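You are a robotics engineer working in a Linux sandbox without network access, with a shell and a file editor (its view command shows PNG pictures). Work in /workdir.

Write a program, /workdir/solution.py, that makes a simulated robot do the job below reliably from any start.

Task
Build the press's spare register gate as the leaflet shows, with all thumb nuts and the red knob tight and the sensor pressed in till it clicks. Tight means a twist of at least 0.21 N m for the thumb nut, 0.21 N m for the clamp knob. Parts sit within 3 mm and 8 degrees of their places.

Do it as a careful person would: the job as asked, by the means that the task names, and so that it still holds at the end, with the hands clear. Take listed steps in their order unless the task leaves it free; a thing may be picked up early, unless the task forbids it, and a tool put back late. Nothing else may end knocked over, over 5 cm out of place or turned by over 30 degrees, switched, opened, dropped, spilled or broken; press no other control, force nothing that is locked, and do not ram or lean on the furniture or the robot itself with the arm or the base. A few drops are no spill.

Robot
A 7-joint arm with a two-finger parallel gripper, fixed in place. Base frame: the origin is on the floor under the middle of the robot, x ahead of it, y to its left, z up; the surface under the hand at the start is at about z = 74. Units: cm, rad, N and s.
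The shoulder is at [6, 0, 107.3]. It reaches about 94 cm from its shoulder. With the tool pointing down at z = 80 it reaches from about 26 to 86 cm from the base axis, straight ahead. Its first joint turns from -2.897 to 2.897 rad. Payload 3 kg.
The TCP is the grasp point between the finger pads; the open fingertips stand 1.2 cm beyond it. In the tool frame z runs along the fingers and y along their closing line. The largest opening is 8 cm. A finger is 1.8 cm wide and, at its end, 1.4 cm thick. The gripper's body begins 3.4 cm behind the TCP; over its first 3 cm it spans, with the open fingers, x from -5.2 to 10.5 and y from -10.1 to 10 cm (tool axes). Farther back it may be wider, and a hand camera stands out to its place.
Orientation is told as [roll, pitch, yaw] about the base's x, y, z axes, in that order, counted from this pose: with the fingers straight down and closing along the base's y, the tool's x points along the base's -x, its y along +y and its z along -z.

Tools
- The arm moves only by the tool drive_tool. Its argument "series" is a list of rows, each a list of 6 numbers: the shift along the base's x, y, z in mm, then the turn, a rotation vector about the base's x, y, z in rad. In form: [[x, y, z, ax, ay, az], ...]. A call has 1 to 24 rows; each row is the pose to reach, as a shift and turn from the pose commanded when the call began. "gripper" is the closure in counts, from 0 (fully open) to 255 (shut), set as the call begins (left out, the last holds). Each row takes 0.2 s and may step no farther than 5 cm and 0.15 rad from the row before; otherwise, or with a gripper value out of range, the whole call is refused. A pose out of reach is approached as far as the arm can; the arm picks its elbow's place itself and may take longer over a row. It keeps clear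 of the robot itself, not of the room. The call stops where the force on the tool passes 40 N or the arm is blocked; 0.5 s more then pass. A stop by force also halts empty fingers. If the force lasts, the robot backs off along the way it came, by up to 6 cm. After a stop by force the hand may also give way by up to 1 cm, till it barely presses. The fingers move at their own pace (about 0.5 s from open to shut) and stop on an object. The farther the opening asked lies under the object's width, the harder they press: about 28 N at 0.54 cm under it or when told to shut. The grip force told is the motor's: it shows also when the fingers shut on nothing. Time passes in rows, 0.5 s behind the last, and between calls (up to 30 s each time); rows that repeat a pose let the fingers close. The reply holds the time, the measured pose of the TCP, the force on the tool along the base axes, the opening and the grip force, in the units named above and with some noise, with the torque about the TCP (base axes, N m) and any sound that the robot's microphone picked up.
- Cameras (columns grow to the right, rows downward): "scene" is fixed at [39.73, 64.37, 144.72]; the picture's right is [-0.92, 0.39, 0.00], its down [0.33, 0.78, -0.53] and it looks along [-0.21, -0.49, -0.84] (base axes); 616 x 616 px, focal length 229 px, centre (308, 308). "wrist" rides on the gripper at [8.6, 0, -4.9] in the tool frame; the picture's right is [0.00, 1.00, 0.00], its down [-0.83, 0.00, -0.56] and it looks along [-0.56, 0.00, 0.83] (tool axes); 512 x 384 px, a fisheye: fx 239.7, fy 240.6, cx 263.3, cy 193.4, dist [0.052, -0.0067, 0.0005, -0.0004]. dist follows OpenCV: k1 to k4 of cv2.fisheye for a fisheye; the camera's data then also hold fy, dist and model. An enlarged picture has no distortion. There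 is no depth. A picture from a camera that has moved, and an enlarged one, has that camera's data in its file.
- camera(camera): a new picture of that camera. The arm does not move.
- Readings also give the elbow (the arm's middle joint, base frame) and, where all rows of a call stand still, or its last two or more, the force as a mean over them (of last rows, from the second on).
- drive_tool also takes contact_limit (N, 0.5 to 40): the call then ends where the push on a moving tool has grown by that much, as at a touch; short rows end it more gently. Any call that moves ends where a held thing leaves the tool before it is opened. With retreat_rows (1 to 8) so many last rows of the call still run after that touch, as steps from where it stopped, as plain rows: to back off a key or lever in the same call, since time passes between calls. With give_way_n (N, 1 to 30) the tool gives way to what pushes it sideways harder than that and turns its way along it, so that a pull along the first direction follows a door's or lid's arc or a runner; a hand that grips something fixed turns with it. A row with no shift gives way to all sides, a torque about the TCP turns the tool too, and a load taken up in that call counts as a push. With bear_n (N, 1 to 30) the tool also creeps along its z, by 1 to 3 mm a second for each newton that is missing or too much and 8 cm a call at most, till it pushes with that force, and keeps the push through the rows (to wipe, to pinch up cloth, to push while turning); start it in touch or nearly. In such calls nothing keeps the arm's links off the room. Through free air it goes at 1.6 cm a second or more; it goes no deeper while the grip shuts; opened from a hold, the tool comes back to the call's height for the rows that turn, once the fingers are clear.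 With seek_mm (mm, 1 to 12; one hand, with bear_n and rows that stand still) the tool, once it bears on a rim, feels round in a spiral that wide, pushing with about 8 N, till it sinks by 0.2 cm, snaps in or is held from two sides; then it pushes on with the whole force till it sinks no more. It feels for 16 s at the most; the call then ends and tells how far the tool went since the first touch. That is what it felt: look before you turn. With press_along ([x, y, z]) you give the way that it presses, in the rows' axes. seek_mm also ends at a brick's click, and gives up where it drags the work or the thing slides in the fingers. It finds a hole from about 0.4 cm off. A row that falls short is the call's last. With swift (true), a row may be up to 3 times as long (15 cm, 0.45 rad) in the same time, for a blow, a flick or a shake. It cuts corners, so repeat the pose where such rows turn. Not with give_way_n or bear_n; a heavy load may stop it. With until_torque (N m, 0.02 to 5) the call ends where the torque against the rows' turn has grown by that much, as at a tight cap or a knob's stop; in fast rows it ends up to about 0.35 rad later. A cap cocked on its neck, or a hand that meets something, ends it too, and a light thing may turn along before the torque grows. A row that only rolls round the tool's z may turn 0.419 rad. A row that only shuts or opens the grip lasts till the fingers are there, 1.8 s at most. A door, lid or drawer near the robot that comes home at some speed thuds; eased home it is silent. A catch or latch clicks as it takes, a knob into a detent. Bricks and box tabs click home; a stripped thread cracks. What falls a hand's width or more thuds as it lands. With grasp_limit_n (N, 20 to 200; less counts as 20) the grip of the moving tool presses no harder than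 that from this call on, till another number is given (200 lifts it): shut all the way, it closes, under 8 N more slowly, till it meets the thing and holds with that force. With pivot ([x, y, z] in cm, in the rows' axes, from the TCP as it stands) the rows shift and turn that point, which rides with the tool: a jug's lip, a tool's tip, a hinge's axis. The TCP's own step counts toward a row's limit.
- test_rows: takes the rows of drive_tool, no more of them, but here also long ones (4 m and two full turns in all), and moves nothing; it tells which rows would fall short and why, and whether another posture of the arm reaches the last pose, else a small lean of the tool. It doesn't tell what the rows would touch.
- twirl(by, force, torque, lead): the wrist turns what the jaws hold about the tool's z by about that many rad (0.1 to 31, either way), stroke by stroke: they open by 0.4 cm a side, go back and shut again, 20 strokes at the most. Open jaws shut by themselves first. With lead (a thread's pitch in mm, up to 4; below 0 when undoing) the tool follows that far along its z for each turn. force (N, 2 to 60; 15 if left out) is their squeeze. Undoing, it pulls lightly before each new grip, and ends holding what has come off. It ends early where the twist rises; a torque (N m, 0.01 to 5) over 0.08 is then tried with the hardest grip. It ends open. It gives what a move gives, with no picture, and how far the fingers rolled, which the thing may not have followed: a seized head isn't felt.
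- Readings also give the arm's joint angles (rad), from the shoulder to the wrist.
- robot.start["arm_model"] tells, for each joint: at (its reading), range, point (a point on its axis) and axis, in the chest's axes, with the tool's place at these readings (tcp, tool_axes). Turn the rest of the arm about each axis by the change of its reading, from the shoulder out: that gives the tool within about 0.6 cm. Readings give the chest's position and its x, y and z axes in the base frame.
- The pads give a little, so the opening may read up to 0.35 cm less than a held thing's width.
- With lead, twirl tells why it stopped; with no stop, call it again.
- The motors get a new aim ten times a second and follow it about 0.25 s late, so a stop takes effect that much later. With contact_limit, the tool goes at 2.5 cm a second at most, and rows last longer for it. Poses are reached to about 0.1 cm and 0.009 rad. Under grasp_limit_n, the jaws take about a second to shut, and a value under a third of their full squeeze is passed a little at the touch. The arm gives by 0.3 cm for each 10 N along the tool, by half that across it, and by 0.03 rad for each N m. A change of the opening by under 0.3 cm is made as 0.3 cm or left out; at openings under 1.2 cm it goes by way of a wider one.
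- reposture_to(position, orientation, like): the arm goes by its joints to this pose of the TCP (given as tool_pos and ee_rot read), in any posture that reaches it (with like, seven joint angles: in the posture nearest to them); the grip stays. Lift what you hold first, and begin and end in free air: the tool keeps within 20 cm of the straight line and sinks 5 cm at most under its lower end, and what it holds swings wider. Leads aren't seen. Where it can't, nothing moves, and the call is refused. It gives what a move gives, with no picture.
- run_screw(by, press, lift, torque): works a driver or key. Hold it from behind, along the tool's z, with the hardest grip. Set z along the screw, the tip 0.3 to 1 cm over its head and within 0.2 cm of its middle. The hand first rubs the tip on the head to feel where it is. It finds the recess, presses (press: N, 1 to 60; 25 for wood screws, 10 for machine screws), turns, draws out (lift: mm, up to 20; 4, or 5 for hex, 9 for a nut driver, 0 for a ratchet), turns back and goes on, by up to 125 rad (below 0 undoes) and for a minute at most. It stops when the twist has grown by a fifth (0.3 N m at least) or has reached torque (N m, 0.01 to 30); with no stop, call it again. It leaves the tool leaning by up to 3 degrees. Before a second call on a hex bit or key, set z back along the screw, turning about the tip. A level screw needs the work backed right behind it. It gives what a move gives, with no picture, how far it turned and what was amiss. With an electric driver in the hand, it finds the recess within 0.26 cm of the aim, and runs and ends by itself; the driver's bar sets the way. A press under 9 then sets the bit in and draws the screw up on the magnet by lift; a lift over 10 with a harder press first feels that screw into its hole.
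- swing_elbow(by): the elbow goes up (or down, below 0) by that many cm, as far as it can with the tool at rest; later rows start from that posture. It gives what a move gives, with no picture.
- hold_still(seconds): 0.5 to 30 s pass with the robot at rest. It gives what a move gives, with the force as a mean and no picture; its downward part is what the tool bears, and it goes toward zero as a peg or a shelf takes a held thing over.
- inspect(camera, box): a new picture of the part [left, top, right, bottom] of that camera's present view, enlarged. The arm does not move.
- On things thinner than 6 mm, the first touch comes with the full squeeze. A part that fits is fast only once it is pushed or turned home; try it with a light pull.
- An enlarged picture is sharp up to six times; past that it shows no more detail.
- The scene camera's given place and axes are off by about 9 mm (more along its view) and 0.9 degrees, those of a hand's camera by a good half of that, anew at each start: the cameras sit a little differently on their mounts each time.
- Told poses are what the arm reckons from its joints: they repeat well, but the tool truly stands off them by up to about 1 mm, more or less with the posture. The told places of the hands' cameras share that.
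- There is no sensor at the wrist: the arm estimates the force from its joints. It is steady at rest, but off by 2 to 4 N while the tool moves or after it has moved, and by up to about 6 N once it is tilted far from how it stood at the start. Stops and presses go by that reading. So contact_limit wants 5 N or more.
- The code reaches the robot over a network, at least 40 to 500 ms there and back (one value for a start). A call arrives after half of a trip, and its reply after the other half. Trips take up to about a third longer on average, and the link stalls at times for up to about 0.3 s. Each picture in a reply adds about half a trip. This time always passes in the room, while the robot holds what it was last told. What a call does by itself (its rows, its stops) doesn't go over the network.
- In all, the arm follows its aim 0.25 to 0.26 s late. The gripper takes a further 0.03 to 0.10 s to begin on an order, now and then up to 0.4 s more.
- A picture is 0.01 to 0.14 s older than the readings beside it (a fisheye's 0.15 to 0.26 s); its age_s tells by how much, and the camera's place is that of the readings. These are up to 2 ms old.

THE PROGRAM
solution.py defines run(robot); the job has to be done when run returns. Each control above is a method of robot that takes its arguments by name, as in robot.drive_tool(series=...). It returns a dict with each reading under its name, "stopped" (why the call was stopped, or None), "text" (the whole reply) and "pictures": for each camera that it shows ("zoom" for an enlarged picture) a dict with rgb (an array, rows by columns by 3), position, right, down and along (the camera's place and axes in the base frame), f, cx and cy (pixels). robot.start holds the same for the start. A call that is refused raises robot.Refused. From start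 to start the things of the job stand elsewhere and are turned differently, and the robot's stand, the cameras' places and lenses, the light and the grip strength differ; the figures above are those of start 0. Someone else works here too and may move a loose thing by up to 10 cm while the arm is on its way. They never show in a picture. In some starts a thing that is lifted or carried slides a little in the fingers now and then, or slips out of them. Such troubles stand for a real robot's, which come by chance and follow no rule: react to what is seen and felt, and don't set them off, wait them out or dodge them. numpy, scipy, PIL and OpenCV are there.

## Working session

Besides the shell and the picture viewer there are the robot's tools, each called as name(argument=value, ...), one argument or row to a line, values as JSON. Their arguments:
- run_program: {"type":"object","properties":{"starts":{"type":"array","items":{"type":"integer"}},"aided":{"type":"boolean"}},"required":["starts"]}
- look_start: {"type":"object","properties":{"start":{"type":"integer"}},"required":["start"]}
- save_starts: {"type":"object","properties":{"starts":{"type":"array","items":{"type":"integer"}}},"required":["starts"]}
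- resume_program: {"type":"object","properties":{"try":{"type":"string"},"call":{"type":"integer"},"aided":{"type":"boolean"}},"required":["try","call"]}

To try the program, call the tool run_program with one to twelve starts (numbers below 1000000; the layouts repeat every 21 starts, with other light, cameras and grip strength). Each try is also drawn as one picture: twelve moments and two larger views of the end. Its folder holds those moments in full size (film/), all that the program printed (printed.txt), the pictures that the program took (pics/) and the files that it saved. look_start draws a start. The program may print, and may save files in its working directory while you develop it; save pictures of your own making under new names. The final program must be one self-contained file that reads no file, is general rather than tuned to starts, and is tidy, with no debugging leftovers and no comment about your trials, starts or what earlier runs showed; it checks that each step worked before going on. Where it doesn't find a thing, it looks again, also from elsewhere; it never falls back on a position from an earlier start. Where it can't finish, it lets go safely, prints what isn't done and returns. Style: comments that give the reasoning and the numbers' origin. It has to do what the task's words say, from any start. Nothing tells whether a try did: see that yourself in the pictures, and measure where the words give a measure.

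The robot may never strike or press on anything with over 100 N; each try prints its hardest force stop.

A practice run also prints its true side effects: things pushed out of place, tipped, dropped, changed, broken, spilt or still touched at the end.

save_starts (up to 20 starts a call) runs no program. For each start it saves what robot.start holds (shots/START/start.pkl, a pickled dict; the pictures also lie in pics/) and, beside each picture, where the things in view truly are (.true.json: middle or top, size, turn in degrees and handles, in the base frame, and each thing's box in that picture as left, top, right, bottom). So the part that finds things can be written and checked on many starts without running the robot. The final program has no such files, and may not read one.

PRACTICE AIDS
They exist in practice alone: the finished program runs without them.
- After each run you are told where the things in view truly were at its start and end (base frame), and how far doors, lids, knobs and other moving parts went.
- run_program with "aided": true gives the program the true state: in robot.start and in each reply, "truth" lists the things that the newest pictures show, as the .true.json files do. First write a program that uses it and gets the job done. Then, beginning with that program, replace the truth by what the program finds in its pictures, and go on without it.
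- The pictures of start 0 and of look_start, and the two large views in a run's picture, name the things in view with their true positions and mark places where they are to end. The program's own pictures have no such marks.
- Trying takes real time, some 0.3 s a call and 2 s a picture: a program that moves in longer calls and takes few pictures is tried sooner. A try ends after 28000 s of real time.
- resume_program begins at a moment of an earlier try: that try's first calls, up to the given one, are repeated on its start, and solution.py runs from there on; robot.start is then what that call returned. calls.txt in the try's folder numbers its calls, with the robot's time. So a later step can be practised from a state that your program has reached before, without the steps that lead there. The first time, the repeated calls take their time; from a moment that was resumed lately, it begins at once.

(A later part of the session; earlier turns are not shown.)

View /workdir/view/a.png

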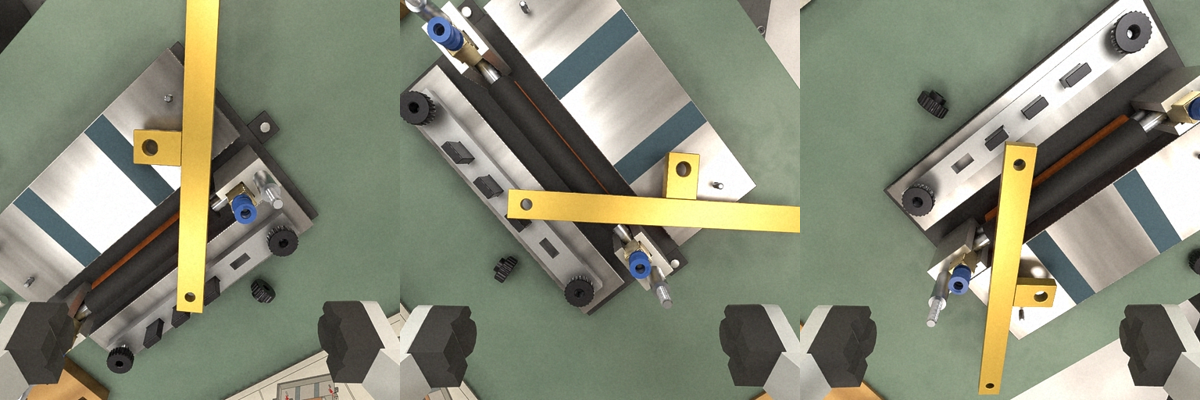

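```bash
cd /workdir; ls; ls src dev; wc -l src/* solution.py; cat dev/build.sh; ls runs | tail -30
```

```text
dev
pics
runs
shots
solution.py
src
start0
view
dev:
base0.json
base1.json
bases.py
build.sh
cal008.pkl
dv.py
e1.py
e2.py
e20.py
e21.py
e22.py
e3.py
e30.py
e31.py
e4.py
e5.py
e6.py
edrop.py
esettle.py
estroke.py
eunw.py
everify.py
ex.sh
lg.sh
lib0.py
lint.py
m.py
mont.py
opts.txt
resume.txt
src_024
src_028
src_030
src_035
src_042
src_044
st.py
sub.py
t1.py
t10.py
t11.py
t12.py
t13.py
t14.py
t15.py
t16.py
t17.py
t18.py
t19.py
t2.py
t20.py
t21.py
t22.py
t23.py
t24.py
t25.py
t26.py
t27.py
t28.py
t29.py
t3.py
t30.py
t31.py
t32.py
t33.py
t34.py
t35.py
t36.py
t37.py
t38.py
t39.py
t4.py
t40.py
t5.py
t50.py
t51.py
t6.py
t60.py
t61.py
t62.py
t63.py
t64.py
t65.py
t66.py
t67.py
t7.py
t8.py
t9.py
truths.py
views008.pkl

src:
00_head.py
10_geom.py
20_shapes.py
25_models.py
27_seats.py
30_vision.py
35_calib.py
40_scene.py
50_arm.py
55_grasp.py
60_survey.py
65_handle.py
70_job.py
90_dev.py
    21 src/00_head.py
    65 src/10_geom.py
   119 src/20_shapes.py
   146 src/25_models.py
    24 src/27_seats.py
   296 src/30_vision.py
    74 src/35_calib.py
   363 src/40_scene.py
   182 src/50_arm.py
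   307 src/55_grasp.py
   205 src/60_survey.py
   194 src/65_handle.py
   300 src/70_job.py
   114 src/90_dev.py
  2410 solution.py
  4820 total
#!/bin/bash
cd /workdir
if [ "$1" = final ]; then cat src/[0-8]*.py | grep -v '# DEV$' > solution.py; else cat src/[0-9]*.py > solution.py; fi
python -m py_compile solution.py && rm -rf __pycache__; wc -l solution.py
041_start21
042_start21
043_start23
043_start25
043_start26
043_start27
043_start28
043_start30
043_start31
043_start32
043_start33
043_start34
043_start36
043_start38
044_start25
044_start42
044_start44
044_start47
044_start49
044_start51
044_start55
044_start57
045_start47
046_start47
047_start1
047_start11
047_start13
047_start3
047_start6
047_start9
```

```bash
cd /workdir; cat src/00_head.py src/50_arm.py src/55_grasp.py
```

```text
"""Builds the press's spare register gate as its leaflet shows.

Lengths are in cm, angles in rad, forces in N.
"""
import collections
import copy
import functools
import itertools
import time

import cv2
import numpy as np
from numpy.lib.stride_tricks import sliding_window_view
from scipy.ndimage import maximum_filter1d
from scipy.optimize import least_squares
from scipy.spatial.transform import Rotation

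BENCH = 74.0                      # the bench top as the task gives it; refined from the gate's base
SHOULDER = np.array([6.0, 0.0, 107.3])
LENS = (0.052, -0.0067, 0.0005, -0.0004)      # the wrist camera's distortion, from the task
LENS_RADIUS = 262                 # px; farther from its centre the fisheye picture is black


# ---------------------------------------------------------------- the arm
class Trouble(Exception):
    """A step did not work out."""


class Lost(Trouble):
    """The part for a step is nowhere to be seen."""


def polar(T):
    """A tool pose as bearing, radius, height, yaw against the bearing, and lean (two numbers).

    Paths that are straight in these keep off the robot and inside the range of its last joint,
    which allows a yaw of -2.08 to 3.65 against the bearing.
    """
    upright = T @ DOWN
    axis = np.cross((0, 0, 1), upright[:3, 2])
    lean = axis * np.arctan2(norm(axis), upright[2, 2]) / max(norm(axis), 1e-9)
    yaw = yaw_of(turn(*-lean) @ upright)
    bearing = np.arctan2(T[1, 3], T[0, 3] - SHOULDER[0])
    return np.array([bearing, norm(T[:2, 3] - SHOULDER[:2]), T[2, 3], wrap(yaw - bearing - 0.785) + 0.785,
                     *apply(turn(z=-yaw), lean)[:2]])


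def unpolar(v):
    bearing, radius, z, yaw, *lean = v
    return (shift(SHOULDER[0] + radius * np.cos(bearing), radius * np.sin(bearing), z)
            @ turn(z=bearing + yaw) @ turn(*lean) @ DOWN)


def counts(opening):
    """The opening falls evenly from 8 cm at 0 counts to none at 255."""
    return int(np.clip(255 * (1 - opening / 8.05), 0, 255))


class Arm:
    def __init__(self, robot):
        self.robot = robot
        model = robot.start["arm_model"]
        chest = np.array(robot.start["chest position"])
        self.at, self.limits = np.array(model["at"]), np.array(model["range"])
        self.points, self.axes = np.array(model["point"]) + chest, np.array([unit(a) for a in model["axis"]])
        self.sounds = []
        self.read(robot.start)
        self.home = self.tool           # the tool's pose at the readings self.at
        self.aim, self.trust = self.tool, 0
        self.mount = np.eye(4)

    def read(self, reply):
        self.tool = shift(*reply["tool_pos"])
        self.tool[:3, :3] = Rotation.from_euler("xyz", reply["ee_rot"]).as_matrix() @ DOWN[:3, :3]
        self.joints, self.elbow, self.opening = reply["joint angles"], reply["elbow"], reply["gripper_width"]
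        self.squeeze = reply["gripper_force"]  # DEV
        self.force, self.torque = np.array(reply["ft_force"]), np.array(reply["torque"])  # DEV
        self.stopped = reply["stopped"]
        self.sounds += [line for line in reply["text"].splitlines() if line.startswith("heard")]

    def drive(self, poses, **options):
        rows = [between(self.aim, T) * (10, 10, 10, 1, 1, 1) for T in poses]
        try:
            self.read(self.robot.drive_tool(series=np.round(rows, 5).tolist(), **options))
        except self.robot.Refused as refusal:
            raise Trouble(f"a move was refused: {refusal}")
        self.aim = poses[-1]
        if self.stopped or "bear_n" in options:
            self.aim, self.trust = self.tool, 0

    def follow(self, poses, **options):
        """Drives through the poses, one row each; tells whether it got to the end.

        Rows count from the commanded pose, which is not told.  The measured pose scatters
        round it by half a millimetre, so a running mean of the difference keeps track of it.
        """
        poses = line(self.aim, poses[0], 4.5) + list(poses[1:])
        for k in range(0, len(poses), 24):
            self.drive(poses[k:k + 24], **options)
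            off = between(self.aim, self.tool)
            if self.stopped or norm(off[:3]) > 2.5:
                self.aim, self.trust = self.tool, 0
                return False
            self.trust = 1 if norm(off[:3]) > 0.2 or norm(off[3:]) > 0.02 else min(self.trust + 1, 4)
            self.aim = moved(self.aim, off / self.trust)
        return True

    def glide(self, goal, step=1.5, rest=0, **options):
        """A straight move; `rest` rows at its end let the arm come to a stand."""
        return self.follow(line(self.aim, goal, step) + [goal] * rest, **options)

    def rise(self, by, step=1.0, **options):
        return self.glide(shift(z=by) @ self.aim, step, **options)

    def rolls(self, by, step=0.4):
        """A row in which the fingers move, and then rows that only roll round the tool's z."""
        return [self.aim @ turn(z=a) for a in np.linspace(0, by, int(np.ceil(abs(by) / step)) + 1)]

    def set_opening(self, opening):
        self.drive([self.aim] * 2, gripper=counts(opening))
        if opening and not self.trust:          # rid of its load, the tool springs to the commanded pose
            self.aim, self.trust = self.tool, 1

    def empty(self):
        """Whether the fingers have shut on nothing; the thinnest thing that they take, a block's pin, is 0.6 cm."""
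        return self.opening < 0.2

    def forward(self, q):
        """For each row of joint angles: the tool's pose, and how it moves with them (a radian counting as 30 cm)."""
        R, t, columns = np.tile(np.eye(3), (len(q), 1, 1)), np.zeros((len(q), 3)), []
        for point, axis, angle in zip(self.points, self.axes, (q - self.at).T):
            columns.append((R @ axis, R @ point + t))
            R = R @ Rotation.from_rotvec(np.outer(angle, axis)).as_matrix()
            t = columns[-1][1] - R @ point
        tools = np.tile(np.eye(4), (len(q), 1, 1))
        tools[:, :3, :3], tools[:, :3, 3] = R @ self.home[:3, :3], R @ self.home[:3, 3] + t
        return tools, np.stack([np.c_[np.cross(a, tools[:, :3, 3] - p) / 30, a] for a, p in columns], -1)

    def posture(self, poses):
        """The joint angles that reach each pose with the elbow up and the wrist unwound, and whether they do."""
        v = np.array([polar(T) for T in poses])
        q = np.c_[v[:, 0], np.tile((0.4, 0, 1.7, 0, 1.04), (len(v), 1)), -v[:, 3]]
        for _ in range(16):
            tools, J = self.forward(q)
            error = np.c_[(poses - tools)[:, :3, 3] / 30,
                          Rotation.from_matrix(poses[:, :3, :3] @ tools[:, :3, :3].transpose(0, 2, 1)).as_rotvec()]
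            Jt = J.transpose(0, 2, 1)
            step = (Jt @ np.linalg.solve(J @ Jt + 0.003 * np.eye(6), error[..., None]))[..., 0]
            q = q + step / np.maximum(1, np.abs(step).max(1, keepdims=True) / 0.5)
        return q, norm(error, axis=1) < 0.01

    def slack(self, poses):
        """How far (rad) the joints stay from their limits at each pose; below zero out of reach."""
        q, reached = self.posture(poses)
        limits = self.limits.copy()
        limits[3, 0] = 0.5              # the elbow is straight at 0.47, and the arm is at its longest
        return np.where(reached, np.minimum(q - limits[:, 0], limits[:, 1] - q).min(1), -1.0)

    def wound(self):
        """How far (rad) the shoulder has wandered from its usual posture, as it does over many moves."""
        return np.abs(self.joints - self.posture(self.tool[None])[0][0])[:3].max()

    def reposture(self, pose):
        """Goes to the pose by the joints, into the usual posture; tells whether the arm found a way."""
        angles = Rotation.from_matrix((pose @ DOWN)[:3, :3]).as_euler("xyz")
        try:
            self.read(self.robot.reposture_to(position=pose[:3, 3].tolist(), orientation=angles.tolist(),
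                                              like=self.posture(pose[None])[0][0].tolist()))
        except self.robot.Refused:
            return False
        self.aim, self.trust = self.tool, 0
        return True

    def unwind(self):
        """Takes the usual posture again, high over the bench, if there is a way to it.

        A wound wrist bends by only 33 degrees, so the hand rises in line with the forearm where it has to.
        """
        self.rise(BENCH + 36 - self.aim[2, 3], 3)
        for _ in range(15):
            if self.aim[2, 3] < BENCH + 33:
                toward = np.cross(self.aim[:3, 2], unit(self.aim[:3, 3] - self.elbow))
                self.follow([moved(self.aim, np.r_[0, 0, 3, toward * min(1, 0.12 / (norm(toward) + 1e-6))])])
        usual = unpolar((polar(self.tool)[0], 50, BENCH + 38, 0, 0, 0))
        # Where that is too wide a swing, the joints first unwind with the tool in its place.
        if not self.reposture(usual) and self.reposture(shift(z=2) @ self.tool):
            self.reposture(usual)

    def picture(self, point=None, radius=None):
        """A wrist picture enlarged round that point, or as wide as an enlarged one can be."""
        centre, half = np.array([263.0, 192.0]), 190
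        if point is not None:
            q = apply(inv(self.tool @ CAMERA @ self.mount), point)
            half = int(np.clip(240 * radius / norm(q), 45, 190))
            centre = np.clip(fisheye(q, LENS) * 240 + centre, half, np.array([512, 384]) - half)
        box = [int(c + s * half) for s in (-1, 1) for c in centre]
        return self.develop(self.robot.inspect(camera="wrist", box=box)["pictures"]["zoom"])

    def develop(self, data):
        # The camera's place is taken from the tool's, so that both share any offset of the readings.
        pic = Picture(data, self.tool @ CAMERA, self.mount)
        pic.hand = [(hand_shape(round(self.opening, 1)), self.tool)]
        return pic


# ---------------------------------------------------------------- choosing a grasp
# Where the pads may take each part: the point between them, the part's axis along which they
# close (3: between x and y), the width there, and a price for holding it badly.  A price of POOR or more only serves
# to move the part to a better spot.
POOR = 2.0
HOLDS = {
    BAR: [((x, 0, 1.0), 1, 2.8, price) for x, price in ((0, 0), (1, 0.4), (-1, 0.4), (2, 1.2), (-2, 1.2), (4, POOR),
                                                        (-4, POOR), (7, 3), (-7, 3))] + [((0, 0, 0.7), 2, 1.4, POOR)],
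    FINGER: [((0, 0, 2.8), 1, 0.8, 0), ((0, 0, 3.3), 1, 0.8, 0.3), ((0, 0, 2.8), 0, 2.0, 0.4),
             ((0, 0, 2), 0, 2.0, POOR), ((0, 0, 2), 2, 4.0, POOR)],
    NUT: [((0, 0, 1.0), 1, 2.8, 0), ((0, 0, 0.8), 2, 1.6, POOR)],
    BLOCK: [((0, 0, 2.75), 1, 1.68, 0), ((0, 0, 3.05), 1, 1.68, 0.3), ((0, 0, 1.7), 1, 1.68, POOR),
            ((0, 0, 2.25), 2, 4.5, POOR), ((0, 0, 2.75), 3, 2.3, 2.5),
            ((0, 0, 4.1), 1, 0.6, 3), ((0, 0, 4.1), 3, 0.6, 3)],
    SPRING: [((0, 0, 1.1), 1, 1.6, 0), ((0, 0, 1.5), 1, 1.6, 0.3), ((0, 0, 1), 2, 2.0, POOR)],
    BRIDGE: [((0, 2, 0.6), 1, 6.4, 0), ((0, 2.3, 0.6), 0, 2.7, 1.0)]
    + [((x, 0, 0.6), 1, 2.4, POOR) for x in (-2.6, 2.6)],
    SENSOR: [((0, 0, 4.4), 1, 2.2, 0), ((0, 0, 2.78), 2, 5.55, POOR)]
    + [((0, 0, z), 1, 1.08, POOR) for z in (1.8, 1.0)],
    PAD: [((x, 0, 1.3), 1, 1.8, 0.3 * abs(x)) for x in (0, 1.5, -1.5)]
    + [((0, 0, 1.3), 0, 5.0, 0.6), ((0, 0, 1.1), 2, 2.2, POOR)],
    GUIDE: [((x, 0, 1.0), 1, 2.4, 0.3 * abs(x)) for x in (0, 1.5, -1.5, 2.9, -2.9)]
    + [((0, 0, 0.7), 2, 1.4, POOR), ((0, 0, 0.7), 0, 7.6, POOR)],
    KNOB: [((0, 0, 1.0), 1, 3.2, 0), ((0, 0, 0.8), 2, 1.6, POOR)]}
HOLDS[DRIVE] = HOLDS[PINCH] = [((0, 0, z), 1, 2.4, 0.3 * abs(z)) for z in (0, 1.2, -1.2, 2.5, -2.5)]
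MARGINS = (0.1, 0.2, 0.4, 0.8)          # room beside the hand ...
CRAMPED = np.array([1.5, 0.7, 0.2, 0])  # ... and the price of having no more
PLAY = 0.4                              # between each pad and the part on the way down
RELEASE = 0.2                           # and when they let go of it
# Makeshifts for a tight spot: less play, the hand set off to one side (cm), and their prices.
SQUEEZES = [(PLAY, 0, 0), (0.2, 0, 0.7)] + [(play, side * by, price) for side in SIDES for play, by, price
                                            in ((PLAY, 0.35, 0.7), (0.2, 0.35, 1.4), (PLAY, 0.65, 1.5))]
HOVER = 10                              # the height from which the hand comes down on a part
# The hand can pitch by 50 degrees one way and 30 the other before it meets the bench.  A fallen part is therefore
# stood up 10 or 15 degrees short and settles by itself: a finger on its edge topples only from 21, a block from 25.
TIPS = tuple(np.radians((0, 10, -10, 15, -15)))
DETOUR = 3.5                            # the price from which it pays to set a part down and take it anew
PAD_POINTS = np.array([(x, 0, z) for x in np.linspace(-0.9, 0.9, 19) for z in np.linspace(-0.7, 1.2, 20)])

# The tool's pose in the part's frame, and where the part is set down on its way (None: in its seat).
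Plan = collections.namedtuple("Plan", "price thing width play grasp stage")


@functools.cache
def symmetries(kind):
    spins = [turn(z=a) for a in np.linspace(0, 2 * np.pi, kind.spins or 24, endpoint=False)]
    if kind in (BLOCK, SENSOR, NUT, KNOB):
        return np.array(spins)
    middle = shift(z=kind.shape.middle[2])
    return np.array(spins + [s @ middle @ turn(y=np.pi) @ inv(middle) for s in spins])


@functools.cache
def grasps(kind):
    """(price, width, the tool's pose in the part's frame), with the hand pitched every 15 degrees."""
    out = []
    # How far the point lies beyond the TCP, and the price of that.  The drive roller goes so deep between
    # the tables that only the last of the fingers fits beside it; a shallow grip helps to turn a low part over.
    depths = [(0.75, 0)] if kind is DRIVE else [(0.5, 0), (0.85, POOR)]
    for (point, axis, width, price), (depth, extra) in itertools.product(HOLDS[kind], depths):
        closing = (turn(z=np.pi / 2), np.eye(4), turn(x=np.pi / 2), turn(z=np.pi / 4))[axis]
        ways = (0, np.pi) if kind.spins == 1 or axis == 2 else (0,)
        for way, pitch in itertools.product(ways, np.arange(-11, 13) * np.pi / 12):
            tool = shift(*point) @ closing @ turn(y=pitch) @ turn(z=way) @ DOWN @ shift(z=-depth)
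            out.append((max(price, extra) + extra / 4, width, tool))
    return out


def lean_price(tools):
    """The hand may lean by up to 0.9 rad, though less on the camera's side, and little across the jaws."""
    lean = np.arccos(np.clip(-tools[:, 2, 2], -1, 1))
    across = np.abs(tools[:, 2, 1])
    return np.where((lean < 0.9) & (across < 0.55), 1.5 * lean ** 2 + across, np.inf)


def bite(kind, width, grasp):
    """How widely (cm, rms) the pads touch the part."""
    gap = kind.shape.distance(apply(grasp, PAD_POINTS + (0, width / 2, 0)))
    pts = PAD_POINTS[gap < min(gap.min(), 0.1) + 0.02]
    return norm(pts.std(0)) if len(pts) > 5 else 0.0


class Planner:
    def __init__(self, arm, scene, thing):
        self.arm, self.scene, self.thing, self.kind = arm, scene, thing, thing.kind
        self.reliefs, self.picks = {}, {}

    def gaps(self, pose, tools, opening):
        spot = tuple(np.round(apply(pose, self.kind.shape.middle)))
        if spot not in self.reliefs:
            self.reliefs[spot] = Relief(self.scene, np.array(spot), 0.1, MARGINS, [self.thing])
        return self.reliefs[spot].gaps(tools, hand_points(round(opening, 1)))

    def reach_price(self, tools):
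        slack = np.minimum(*self.arm.slack(np.vstack([tools, shift(z=HOVER) @ tools])).reshape(2, -1))
        return np.where(slack > 0.1, 2 * np.maximum(0.4 - slack, 0), np.inf)

    def leaning(self, pose, grasp):
        return lean_price(pose @ symmetries(self.kind) @ grasp).min()

    def options(self, pose, grasp, near):
        """The turns of the part into itself that leave the hand upright enough, and their prices."""
        turns = symmetries(self.kind)
        price = lean_price(pose @ turns @ grasp)
        turns, price = turns[price < np.inf], price[price < np.inf]
        # Of equally good ones, the one that needs least turning of the hand.
        return turns, price + 0.03 * np.abs([polar(T)[3] - polar(near)[3] for T in pose @ turns @ grasp])

    def pick(self, pose, width, grasp, aside):
        """The price of taking the part at that pose, the pads' play, and the grasp, turned and raised as need be.

        With `aside` the pads may also take it off their middle.
        """
        turns, base = self.options(pose, grasp, self.arm.tool)
        best = np.inf, None, None
        if not len(turns):
            return best
        upright = pose @ turns @ grasp
        base = base + self.reach_price(upright)
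        for miss in self.scene.misses:
            base += [1.5 * (norm(between(miss, T) * (1, 1, 1, 3, 3, 3)) < 1) for T in upright]
        for play, by, extra in SQUEEZES:
            if base.min() + extra < best[0] and (aside or not by) and width + 2 * play <= 8:
                tools = upright @ shift(x=by)
                gaps = np.minimum(*(self.gaps(pose, T, width + 2 * play) for T in (tools, tools @ shift(z=-2))))
                lift = np.maximum(0.2 - gaps, 0)
                price = base + extra + CRAMPED[:, None] + 2 * lift
                margin, k = np.unravel_index(price.argmin(), price.shape)
                held = inv(pose) @ shift(z=lift[margin, k]) @ tools[k]
                hold = bite(self.kind, width, held)
                price = price[margin, k] + 8 * max(0.38 - hold, 0)
                if hold > 0.2 and price < best[0]:
                    best = price, play, held
        return best

    def settles(self, pose, rest, hinge):
        """Whether the part, let go tipped about that axis, falls to that rest: its middle has to be over its foot."""
        skin, middle = self.kind.shape.skin(0.5), self.kind.shape.middle
        heights = apply(rest, skin)[:, 2]
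        foot = (skin[heights < heights.min() + 0.05] - middle) @ pose[:3, :3].T @ np.cross(hinge, (0, 0, 1))
        return foot.min() < -0.15 and foot.max() > 0.15

    def place(self, goal, width, grasp, near, tips=(0,)):
        """The price of setting the part down at the goal, and its pose against the goal as it is let go."""
        best, skin = (np.inf, None), self.kind.shape.skin(1.0)
        for tip in tips:
            turns, price = self.options(goal, grasp @ turn(y=tip), near)
            if len(turns):
                tools = goal @ turns @ grasp @ turn(y=tip)
                foot = apply(goal, skin)[:, 2].min()
                tools[:, 2, 3] += [foot - apply(T @ inv(grasp), skin)[:, 2].min() for T in tools]
                if tip:
                    price += [0 if self.settles(T @ inv(grasp), goal @ S, T[:3, 1]) else np.inf
                              for T, S in zip(tools, turns)]
                gaps = self.gaps(goal, tools, width + 2 * RELEASE)
                price += np.where(gaps > 0.05, CRAMPED[:, None] + 4 * np.maximum(0.2 - gaps, 0), np.inf).min(0)
                price += self.reach_price(tools) + 6 * abs(tip)
                if price.min() < best[0]:
                    best = price.min(), inv(goal) @ tools[price.argmin()] @ inv(grasp)
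        return best

    def arc(self, goal, width, grasp):
        """The longest clockwise stroke of the hand round a stud: its price, the nut's turn at its start, its length."""
        if grasp[2, 2] > -0.997:        # a leaning hand cannot roll about the stud
            return np.inf, None, 0
        step = 0.1
        turns = np.array([turn(z=a) for a in np.arange(3.5, -1.95, -step) - polar(goal @ grasp)[3]])
        tools = goal @ turns @ grasp
        free = (self.gaps(goal, tools, width + 2 * PLAY) > 0.12) & (self.reach_price(tools) < np.inf)
        best = np.inf, None, 0
        for cramped, row in zip(CRAMPED[1:], free[1:]):
            for clear, run in itertools.groupby(range(len(row)), row.__getitem__):
                run = list(run)
                n = min(len(run) - 1, 30)
                if clear and n > 6 and cramped + 1 / (n * step) < best[0]:
                    best = cramped + 1 / (n * step), turns[run[(len(run) - n) // 2]], n * step
        return best

    def carry(self, start, goal, final=True):
        """The cheapest way to bring the part from one pose to the other with one grasp, or None."""
        screwed, tips = final and self.kind in SCREWED, (0,) if final else TIPS
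        options = []                    # each with the least that it can cost, so that most need no closer look
        for price, width, grasp in grasps(self.kind):
            if (price < POOR or not final) and not (screwed and grasp[2, 2] > -0.99):
                leaning = min(self.leaning(goal, grasp @ turn(y=tip)) for tip in tips)
                options.append((price + self.leaning(start, grasp) + leaning, price, width, grasp))
        best, limit = None, 9.0 if final else 11.0
        for least, price, width, grasp in sorted(options, key=lambda o: o[0]):
            if least >= limit:
                break
            key = start.tobytes(), grasp.tobytes(), final
            if key not in self.picks:
                self.picks[key] = self.pick(start, width, grasp, not final)
            taking, play, grasp = self.picks[key]
            price += taking
            if price < limit and screwed:
                price += self.arc(goal, width, grasp)[0]
            elif price < limit:
                price += self.place(goal, width, grasp, start @ grasp, tips)[0]
            if price < limit:
                best, limit = Plan(price, self.thing, width, play, grasp, None if final else goal), price
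        return best

    def effort(self, pose):
        """The least price of lifting the part from that pose."""
        best = np.inf
        for price, width, grasp in sorted(grasps(self.kind), key=lambda g: g[0] + self.leaning(pose, g[2])):
            if price + self.leaning(pose, grasp) < best:
                best = min(best, price + self.pick(pose, width, grasp, True)[0])
        return best

    def stages(self, leaning=False):
        """For each way the part can lie, the roomiest spot on the bench within easy reach.

        With `leaning`, only spots count where the hand can lean its farthest, which takes some 20 by 25 cm.
        """
        scene, shape = self.scene, self.kind.shape
        spots = apply(scene.base.pose, [(x, y, 0) for x in range(-26, 32, 2) for y in range(-44, 45, 2)])
        spots = spots[[scene.inland(p) > shape.size / 2 + 4 for p in spots]]
        awkward = (0.5 * np.maximum(np.abs(norm(spots[:, :2] - SHOULDER[:2], axis=1) - 50) - 8, 0)
                   + 0.04 * norm(spots - self.thing.middle, axis=1))
        margins = np.array([1.5, 3, 4.5, 6, 8])
        relief = Relief(scene, scene.base.middle, 0.5, margins, [self.thing])
        ways = [(rest, yaw, True) for rest in self.kind.bench_rests for yaw in self.kind.yaws(rest, 0.8 * shape.size)]
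        if leaning:
            sides = sorted([(self.room_to_lean(spots, yaw), yaw) for yaw in np.arange(8) * np.pi / 4],
                           key=lambda side: -side[0].sum())
            ways = [(rest, yaw + across, free) for rest in self.kind.bench_rests
                    for free, yaw in sides[:2] for across in (0, np.pi / 2)]
        found = []
        for rest, yaw, free in ways:
            lying = turn(z=yaw_of(scene.base.pose) + yaw) @ rest
            poses = np.array([shift(*p) @ lying for p in spots])
            room = free * ((relief.gaps(poses, shape.skin(1.5)) > -0.2) * margins[:, None]).max(0)
            if room.any():
                found.append(poses[np.where(room > 0, room - awkward, -np.inf).argmax()])
        return found

    def room_to_lean(self, spots, yaw):
        """At which of the spots the hand, so turned against the base, can lean by 50 degrees with its tips down."""
        lean = shift(z=1.6) @ turn(z=yaw_of(self.scene.base.pose) + yaw) @ turn(y=np.radians(50)) @ DOWN
        tools = np.array([shift(*p) @ lean for p in spots])
        relief = Relief(self.scene, self.scene.base.middle, 0.5, (1.0,), [self.thing])
        free = relief.gaps(tools, hand_points(4.4))[0] > 0.1
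        if free.any():
            free[free] = self.reach_price(tools[free]) < np.inf
        return free

    def cheapest(self, start, stages):
        plans = [self.carry(start, stage, False) for stage in stages]
        return min(filter(None, plans), key=lambda plan: plan.price, default=None)

    def detour(self, goal):
        """The first move of the way to the goal over the fewest stages, or None."""
        for leaning in (False, True):
            stages = self.stages() + (self.stages(True) if leaning else [])
            ends = [stage for stage in stages if (plan := self.carry(stage, goal)) and plan.price < DETOUR]
            while ends:
                if plan := self.cheapest(self.thing.pose, ends):
                    return plan
                stages = [stage for stage in stages if not any(stage is end for end in ends)]
                ends = [stage for stage in stages if any(self.carry(stage, end, False) for end in ends)]
        return None

    def behind(self, way, length):
        """For a push along that way: the opening and the tool's first pose, with a fingertip behind the part."""
        thing = self.thing
        skin = apply(thing.pose, thing.shape.skin(0.5))
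        foot, top = skin[:, 2].min(), skin[:, 2].max()
        rear = ((thing.middle - skin) @ way)[np.abs(np.cross(thing.middle - skin, way)[:, 2]) < 1.2].max()
        angles = np.meshgrid(np.arange(24) * np.pi / 12, (0, 0.3, -0.3), np.linspace(-0.5, 0.5, 5))
        heading, (yaw, roll, pitch) = np.arctan2(way[1], way[0]), np.reshape(angles, (3, -1))
        turns = np.array([turn(z=heading + c) @ turn(a, b) @ DOWN for c, a, b in zip(yaw, roll, pitch)])
        with_part, without = (Relief(self.scene, thing.middle, 0.1, (0.2,), but) for but in ([], [thing]))
        best = np.inf, None
        # Both fingers shut, or either of them alone; close behind the part, or with room for any turn of the tip.
        for (opening, y), back in itertools.product(((0, 0), (8, 4.7), (8, -4.7)), (1.1, 1.9)):
            tools = shift(*(thing.middle - (rear + back) * way)[:2], foot) @ turns @ shift(0, -y, -1.2)
            lift = np.maximum(0.15 - with_part.gaps(tools, hand_points(opening))[0], 0)
            for ahead in np.linspace(0, back + length, 12)[1:]:
                low = lift < top - foot - 0.5
                gaps = without.gaps(shift(*ahead * way) @ tools[low], hand_points(opening))[0]
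                lift[low] = np.maximum(lift[low], 0.15 - gaps)
            tools[:, 2, 3] += lift
            # A low push with a flat side of an upright finger is the steadiest.
            price = lift + np.hypot(roll, pitch) + 0.5 * np.abs(np.sin(2 * yaw)) + self.reach_price(tools)
            price[lift >= top - foot - 0.5] = np.inf
            if price.min() < best[0]:
                k = price.argmin()
                best = price[k], (opening, tools[k], shift(*(back - 0.8 + length) * way) @ tools[k])
        return best[1]

    def shove(self):
        """A push that slides the part to where it is easiest to take: the opening and the tool's two poses, or None."""
        thing, scene, others = self.thing, self.scene, self.scene.blockers(self.thing)
        snug = min(scene.clearance(thing.shape, thing.pose, others), 0) - 0.15
        here, options = thing.pose, []
        for way in [np.array([np.cos(a), np.sin(a), 0]) for a in np.arange(16) * np.pi / 8]:
            for length in np.arange(0.5, 7, 0.5):
                pose = shift(*length * way) @ here
                if scene.clearance(thing.shape, pose, others) < snug or scene.inland(thing.middle + length * way) < 4:
                    break
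                if length in (1.5, 3.5, 6.5) and (push := self.behind(way, length)):
                    options.append((min(self.effort(pose), 12) - 0.2 * length, push))
        return min(options, key=lambda o: o[0], default=(0, None))[1]
```

```bash
cd /workdir; cat src/60_survey.py src/65_handle.py
```

```text
# ---------------------------------------------------------------- getting about and looking round
# Turn against the base, pitch and distance of the views that calibrate the camera: turns of over a
# quarter circle show its sideways error, and the pitches its error in height.
CALIBRATION_VIEWS = ((-1.2, 0.1, 30), (0, 0.55, 29), (1.3, 0.1, 30), (2.6, 0.25, 29), (1.3, 0.45, 29), (0, 0, 32))
# Spots in the gate's frame whose pictures, each 40 cm wide, cover the bench within the arm's reach.
SURVEY_SPOTS = ((-4, 36), (14, 24), (14, -8), (18, -38), (-8, -42), (-12, -18), (-12, 10))
AROUND = (-1.2, 0.8, 2.8)               # turns of the hand, a third of a circle apart, that its last joint allows


def view_pose(point, distance, yaw, pitch):
    """The tool's pose that has the point in the middle of the picture."""
    return shift(*point) @ turn(z=yaw) @ turn(y=pitch) @ DOWN @ shift(*-apply(CAMERA, (0, 0, distance)))


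class Surveyor:
    def __init__(self, robot):
        self.arm = Arm(robot)
        self.scene = None
        self.held = None                # the thing in the hand,
        self.grip = None                # its pose in the tool's frame,
        self.width = None               # and the opening on it
        self.spot = None                # where the hand was last at work

    def carried_points(self):
        pts = hand_points(round(self.arm.opening, 1))
        return pts if self.held is None else np.vstack([pts, apply(self.grip, self.held.shape.skin(0.6))])

    def route(self, corners):
        """Poses through these polar ones, three to a row, lifted 1.5 cm clear of all that is in the way.

        They also keep 5 cm over the bench, higher than any part that someone may have moved.
        """
        path = [unpolar(corners[0])]
        for a, b in zip(corners, corners[1:]):
            # Rows of at most 4 cm and 0.13 rad.
            d = b - a
            rows = max(norm(d[:3] * (max(a[1], b[1]), 1, 1)) / 4, (abs(d[0] + d[3]) + norm(d[4:])) / 0.13)
            path += [unpolar(v) for v in np.linspace(a, b, 3 * int(rows) + 4)[1:]]
        path = np.array(path)
        if self.scene is not None:
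            relief = Relief(self.scene, self.scene.base.middle, 0.5, (1.5,), [self.held])
            relief.widened[0] = np.maximum(relief.widened[0], self.scene.bench + 3.5)
            need = path[:, 2, 3] + 1.5 - relief.gaps(path, self.carried_points())[0]
            need = np.maximum(path[:, 2, 3], maximum_filter1d(need, 5))
            path[:, 2, 3] = np.minimum(np.maximum.accumulate(need), np.maximum.accumulate(need[::-1])[::-1])
        return path[::3]

    def way(self, goal):
        """The rows to the goal: straight up, over whatever is in the way, and straight down."""
        arm = self.arm
        a, b = polar(arm.aim), polar(goal)
        path = self.route([a, b])
        if arm.slack(path).min() < 0.1:
            # Only from 45 to 62 cm off the shoulder can the hand take every turn and lean.
            easy = [np.r_[v[0], np.clip(v[1], 45, 62), v[2:]] for v in (a, b)]
            path = max(path, self.route([a, *easy, b]), key=lambda p: np.minimum(arm.slack(p) - 0.1, 0).sum())
        poses = [arm.aim]
        for k, corner in enumerate(list(path) + [goal]):
            if norm(between(poses[-1], corner)) > 0.05:
                if 0 < k < len(path):
                    poses += line(poses[-1], corner, 4.5, 0.14)
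                else:           # at either end the arm gets a row to catch up, so that it cuts no corner
                    poses += [poses[-1]] * (k > 0) + line(poses[-1], corner, 2.5) + [corner]
        return poses[1:] + [goal, goal]

    def travel(self, goal):
        arm = self.arm
        if arm.wound() > (1.2 if self.held is None else 2.0):
            note("unwind first", np.array(arm.joints))  # DEV
            arm.unwind()
        there = arm.follow(self.way(goal))
        if not arm.stopped and (not there or (abs(arm.joints[4]) > 1.9 and arm.joints[5] < 0)):
            note("unwind", there, np.array(arm.joints), polar(goal))  # DEV
            arm.unwind()
            arm.follow(self.way(goal))
        self.track()
        if norm(between(arm.tool, goal)) > 0.5:
            raise Trouble(f"a move ended early ({(arm.stopped or 'out of reach').split(';')[0]})")

    def track(self):
        if self.held is not None:
            self.held.pose = self.arm.tool @ self.grip

    def shoot(self, pose, point, radius):
        self.travel(pose)
        time.sleep(0.3)                 # a picture may be 0.26 s old, and the arm has to stand by then
        return self.arm.picture(point, radius)

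    def look_at(self, point, distance, radius, views, thing=None):
        """Pictures of that point from different places, one for each of the views as far as the arm gets there.

        A view is the hand's turn and pitch, and is kept as nearly as its reach and a free sight of the thing allow.
        At a pitch of 0.6 the camera would look straight down.
        """
        bearing = np.arctan2(point[1], point[0] - SHOULDER[0])
        sides, pitches = np.reshape(np.meshgrid(np.arange(-1.6, 3.3, 0.4), (0.45, 0.25, 0.05, -0.15, -0.35)), (2, -1))
        poses = np.array([view_pose(point, distance, bearing + a, b) for a, b in zip(sides, pitches)])
        free = Relief(self.scene, point, 0.5, (2.5,)).gaps(poses, self.carried_points())[0] > 2.5
        free &= self.arm.slack(poses) > 0.2
        hidden = np.array([2 * self.scene.hidden(thing, pose) if thing else 0 for pose in poses])
        pics, eyes = [], (poses @ CAMERA)[:, :3, 3]
        for side, pitch in views:
            if free.any():
                k = np.where(free, 0.4 * np.abs(sides - side) + np.abs(pitches - pitch) + hidden, np.inf).argmin()
                pics.append(self.shoot(poses[k], point, radius))
                free &= norm(eyes - eyes[k], axis=1) > 0.2 * distance
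        return pics

    def examine(self, thing):
        """Close, slanting pictures of a thing from three sides."""
        radius = thing.shape.size / 2 + 3
        return self.look_at(thing.middle, max(20, 2 * radius), radius, [(side, 0.05) for side in AROUND], thing)

    def verify(self, thing, pics=None):
        """Measures a doubtful thing closely.  Tells whether it is there, and keeps it in the scene only then."""
        scene, seen = self.scene, thing.pose
        pics = pics or self.examine(thing)
        # From one side alone, even a drawing may pass for a part.
        thing.pose, merit = scene.study(thing, pics) if len(pics) > 1 else (seen, 0)
        note("verify", thing.kind.name, apply(inv(scene.base.pose) @ seen, thing.shape.middle), apply(inv(scene.base.pose), thing.middle), thing.pose[2, :3], merit, truly(thing))  # DEV
        if pics: show("verify", pics, [thing])  # DEV
        thing.studied = merit > 0.45
        if not thing.studied:
            scene.disbelieve(thing, seen)
        return thing.studied

    def try_places(self, kind, poses):
        for pose in poses:
            if self.scene.missing(kind):
                self.scene.things.append(Thing(kind, pose))
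                self.verify(self.scene.things[-1])

    def take_in(self, view, first=False):
        """Brings the scene up to date; the likeliest places of a part that is still missing get a close look."""
        scene = self.scene
        for thing in scene.recheck(view):
            self.verify(thing)
        for thing in scene.discover(view):
            if not first:               # it may have fallen, and a nut upside down looks much the same from above
                self.verify(thing)
        scene.mask(view.pics)
        if first:
            self.try_places(FINGER, scene.slots())
        for kind in COUNTS:
            if scene.missing(kind):     # from above, a finger on end is only one of some dozens of dark specks
                found = scene.find(kind, view, scene.missing(kind) + 2, kind.rests, 40)
                self.try_places(kind, [pose for merit, pose in found if merit > 0.15])
        scene.map_clutter(view)

    def find_base(self):
        """Finds the base in the first picture, else in a sweep from side to side, and calibrates on it."""
        arm = self.arm
        for bearing in (None, 0, 0.6, 1.2, -0.6, -1.2):
            if bearing is None:
                pic = arm.develop(arm.robot.start["pictures"]["wrist"])
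            else:
                self.travel(unpolar((bearing, 42, BENCH + 38, 0, 0, 0.2)))
                pic = arm.develop(arm.robot.camera(camera="wrist")["pictures"]["wrist"])
            found = spot_base(pic)
            if not found or found[0][1] < 0.45:
                continue
            base, pics = found[0][0], []
            for yaw, pitch, distance in CALIBRATION_VIEWS:
                middle = apply(base, (0, 0, 3))
                pose = view_pose(middle, distance, yaw_of(base) + yaw, pitch)
                if arm.slack(pose[None])[0] > 0.1:
                    pics.append(self.shoot(pose, middle, 0.52 * distance))
            mount, base, misfit = calibrate(pics, base)
            note("calibrated", mount[:3, 3], base[:3, 3], misfit, len(pics))  # DEV
            if len(pics) >= 4 and misfit < 1.2:
                arm.mount, self.scene = mount, Scene(base, pics)
                return pics
        raise Trouble("the gate's base was not found")

    def survey(self, pics=()):
        """Looks over the whole bench."""
        scene = self.scene
        pics = list(pics)
        for spot in SURVEY_SPOTS:
            pics += self.look_at(apply(scene.base.pose, (*spot, 0)), 37, 18.5, [(0, 0.45)])
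        corners = apply(scene.base.pose, [(x, y, 0) for x in (-28, 36) for y in (-60, 54)])[:, :2]
        view = TopView(pics, corners.min(0), corners.max(0), scene.bench + 1)
        first = scene.outline is None
        if first:
            scene.map_bench(view)
        self.take_in(view, first)

    def look_round(self, point):
        """Looks at what lies within 15 cm of a point, from above and from two sides because the towers hide much."""
        point = np.array([*point[:2], self.scene.bench])
        if pics := self.look_at(point, 34, 18, ((-1.2, 0.25), (0.4, 0.45), (2.0, 0.25))):
            self.take_in(TopView(pics, point[:2] - 16, point[:2] + 16, point[2] + 1))

    def search(self):
        """Looks ever more widely for as long as any part is missing."""
        scene = self.scene
        if scene.missing(*COUNTS):
            self.survey()
        if scene.missing(*COUNTS):
            scene.ghosts = []
        for spot in ((0, 8), (0, -8)) + SURVEY_SPOTS:
            if scene.missing(*COUNTS):
                self.look_round(apply(scene.base.pose, (*spot, 0)))


# ---------------------------------------------------------------- handling a part
def displacement(shape, A, B):
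    """How far any point of the shape moves from one pose to the other."""
    return norm(apply(A, shape.skin(2.0)) - apply(B, shape.skin(2.0)), axis=1).max()


class Handler(Surveyor):
    def measure(self, thing, grasp):
        """Measures a part from two heights on the way down to it; tells whether it lies where it was known to."""
        arm, scene, known = self.arm, self.scene, thing.pose
        blockers = scene.blockers(thing)
        pics, merit = [arm.picture(thing.middle, thing.shape.size / 2 + 3)], 0
        if scene.hidden(thing, arm.tool) < 0.5:
            thing.pose, merit = scene.locate(thing.kind, known, pics, 1.0, blockers, 0.1)
        elif thing.studied:             # a tower is in the way, so the views from the sides have to do
            merit = 1
        note("far", merit, between(known, thing.pose))  # DEV
        if merit > (0.3 if thing.studied else 0.55):
            if displacement(thing.shape, known, thing.pose) > 0.5:
                thing.studied = False
                return False
            arm.glide(shift(z=2) @ thing.pose @ grasp @ shift(z=-2), 2.0, rest=2)
            if scene.hidden(thing, arm.tool) > 0.5:
                return True
            pics.append(arm.picture(thing.middle, thing.shape.size / 2 + 1))
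            windows = (0.25, 0.15, 0.08, 0.08)
            sigma = np.array([0.3, 0.3, 0.05, 0.005, 0.005, 0.05])
            thing.pose = fit(thing.shape, thing.pose, pics, sigma, windows, blockers)[0]
            merit = fit(thing.shape, thing.pose, pics[1:], 0.03 * FLAT, windows[2:], blockers)[1]
            note("near", merit, between(known, thing.pose), "low", apply(thing.pose, thing.shape.skin(0.5))[:, 2].min() - scene.bench, truly(thing))  # DEV
            show("take", pics, [thing])  # DEV
            if merit > (0.25 if thing.studied else 0.4):
                return True
            arm.rise(HOVER, 2.5)
        show("gone", pics, [thing])  # DEV
        thing.pose = known
        if not self.verify(thing):
            raise Trouble(f"the {thing.kind.name} is not where it was")
        return False

    def take(self, plan):
        """Grips the part and lifts it; returns False if it has moved so far that it needs a new plan."""
        arm, thing, grasp = self.arm, plan.thing, plan.grasp
        self.spot, arm.sounds = thing.middle, []
        self.scene.misses.append(thing.pose @ grasp)        # till it has worked
        self.travel(shift(z=HOVER) @ thing.pose @ grasp)
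        arm.set_opening(plan.width + 2 * plan.play)
        if not self.measure(thing, grasp):
            if norm(thing.middle - self.spot) > 0.4:
                self.scene.misses.pop()
            return False
        tool = thing.pose @ grasp
        arm.follow(line(arm.aim, tool @ shift(z=-2), 0.5) + line(tool @ shift(z=-2), tool, 0.4), contact_limit=7)
        note("down", arm.stopped, between(tool, arm.tool), arm.force)  # DEV
        there = norm(between(tool, arm.tool)[:3]) < 0.3
        if there:
            arm.set_opening(0)
        note("shut", arm.opening, plan.width, arm.force, arm.squeeze)  # DEV
        if not there or not -0.45 < arm.opening - plan.width < 0.25:
            arm.set_opening(max(plan.width + 2 * plan.play, arm.opening))
            thing.escapes += 1
            if thing.escapes == 3:      # it may be a shadow, and the part itself lie elsewhere
                self.scene.disbelieve(thing, thing.pose)
            raise Trouble(f"the fingers did not get hold of the {thing.kind.name}")
        self.scene.misses.pop()
        # The jaws centre and square the part; the rest of its pose in the hand is as measured.
        off = inv(arm.tool) @ tool
        self.held, self.width, thing.studied, thing.escapes = thing, arm.opening, False, 0
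        self.grip = shift(off[0, 3], 0, off[2, 3]) @ turn(y=rotvec(off)[1]) @ inv(grasp)
        for _ in range(4):              # till the camera has a free view of it
            arm.rise(3, 0.8, rest=1)
            self.track()
            if self.scene.hidden(thing, arm.tool) < 0.3:
                break
        self.check_grip()
        return True

    def dislodge(self, thing):
        """Pushes a part out of a corner where the fingers cannot get at it, once it is sure to lie there."""
        arm, scene = self.arm, self.scene
        self.spot = thing.middle
        if thing.studied:
            push = Planner(arm, scene, thing).shove()
            if push is None:
                scene.disbelieve(thing, thing.pose)
                raise Trouble(f"no way was found to take the {thing.kind.name}")
            opening, start, end = push
            arm.set_opening(opening)
            self.travel(shift(z=3) @ start)
            if arm.glide(start, 0.4, contact_limit=7):
                arm.glide(end, 0.4, contact_limit=10)
            slid = between(start, arm.tool)[:3] * (1, 1, 0)
            note("shoved", opening, arm.stopped, between(start, end), slid, "lean", np.degrees(np.arccos(-start[2, 2])))  # DEV
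            arm.glide(shift(*-0.3 * unit(between(start, end)[:3])) @ arm.aim)
            arm.rise(6, rest=1)
            thing.pose = shift(*slid * max(1 - 0.7 / (norm(slid) + 1e-6), 0)) @ thing.pose
        if not self.verify(thing):
            raise Trouble(f"the {thing.kind.name} is not where it was")

    def check_grip(self):
        """Measures how the part lies in the hand; returns the picture."""
        arm, thing = self.arm, self.held
        self.track()
        if arm.opening < self.width - 0.3:
            raise Trouble(f"the {thing.kind.name} slipped {'out of' if arm.empty() else 'in'} the hand")
        pic = arm.picture(thing.middle, min(thing.shape.size / 2 + 1.5, 7))
        # Between the pads a part can only slide, and that mostly downward, or swing about the closing line.
        axes, closing = np.eye(4), arm.tool[:3, 1]
        level = unit(np.cross(closing, (0, 0, 1)))
        axes[:3, :3] = np.c_[level, closing, np.cross(level, closing)]
        pose, support = refit(thing.shape, thing.pose, [pic], np.array([0.07, 0.03, 0.1, 0.005, 0.03, 0.005]),
                              (0.25, 0, 1.2, 0, 0.4, 0), self.scene.blockers(thing), axes)
        was, thing.pose = thing.pose, pose  # DEV
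        note("in hand", support, apply(inv(axes), thing.middle - apply(was, thing.shape.middle)), between(was, pose)[3:] @ closing, arm.opening, truly(thing))  # DEV
        show("hand", [pic], [thing])  # DEV
        if support < 0.4:
            raise Trouble(f"the {thing.kind.name} cannot be made out in the hand")
        self.grip = inv(arm.tool) @ pose
        self.track()
        return pic

    def let_go(self, rise):
        self.arm.set_opening(self.width + 0.1 + 2 * RELEASE)
        self.held = None
        self.arm.rise(rise, rest=2)

    def set_down(self, stage):
        """Sets the part down gently at the stage; tells whether the hand had room for that."""
        arm, thing = self.arm, self.held
        for _ in range(3):
            grip = self.grip
            price, spin = Planner(arm, self.scene, thing).place(stage, self.width, inv(grip), arm.tool, TIPS)
            if price == np.inf:
                return False
            self.travel(shift(z=2) @ stage @ spin @ inv(grip))
            self.check_grip()
            if displacement(thing.shape, grip, self.grip) < 0.3:
                break
        self.touch_down(stage @ spin @ inv(self.grip))
        thing.pose = stage
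        return True

    def touch_down(self, tool):
        for push in (6, 12):            # a leaning hand may feel 6 N in free air
            self.arm.glide(shift(z=-0.1) @ tool, 0.3, contact_limit=push)
            if self.arm.tool[2, 3] < tool[2, 3] + 0.2:
                break
        self.track()
        note("set down", self.arm.stopped, between(tool, self.arm.tool))  # DEV
        self.let_go(5)

    def put_away(self):
        """Sets what the hand holds on a free spot of the bench, as it best can."""
        arm, thing = self.arm, self.held
        planner = Planner(arm, self.scene, thing)
        stages = sorted(planner.stages(),
                        key=lambda stage: planner.place(stage, self.width, inv(self.grip), arm.tool)[0])
        if not stages:
            raise Trouble(f"there is no room to set the {thing.kind.name} down")
        try:
            self.check_grip()
            if self.set_down(stages[0]):
                return
        except Trouble:
            if arm.empty():
                raise
        # Its pose in the hand is unknown or awkward: the hand keeps its lean and goes down till it touches.
        low = apply(arm.tool, self.carried_points())[:, 2].min()
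        tool = shift(*(apply(stages[0], thing.shape.middle) - thing.middle)[:2], self.scene.bench - low) @ arm.tool
        self.travel(shift(z=3) @ tool)
        self.touch_down(shift(z=-1) @ tool)

    def lower(self, goal, gap):
        """Lowers the part to within `gap` of the goal, feeling for the way in where it meets a rim."""
        arm, thing = self.arm, self.held

        def home():
            self.track()
            return thing.middle[2] - apply(goal, thing.shape.middle)[2] < gap

        tool = goal @ inv(self.grip)
        for first in (True, False):
            arm.glide(shift(*(arm.aim - tool)[:2, 3], -0.1) @ tool, 0.25, contact_limit=6)
            note("lowered", arm.stopped is None, between(tool, arm.tool), arm.force)  # DEV
            if not home():
                self.check_grip()           # it may have slid, and so be lower than it seems
            if first and not home():
                arm.drive([arm.aim] * 2, bear_n=7, seek_mm=3, press_along=[0, 0, -1])
                note("sought", (arm.stopped or "")[:20], between(tool, arm.tool), arm.force)  # DEV
            if home():
                return True
        return False
```

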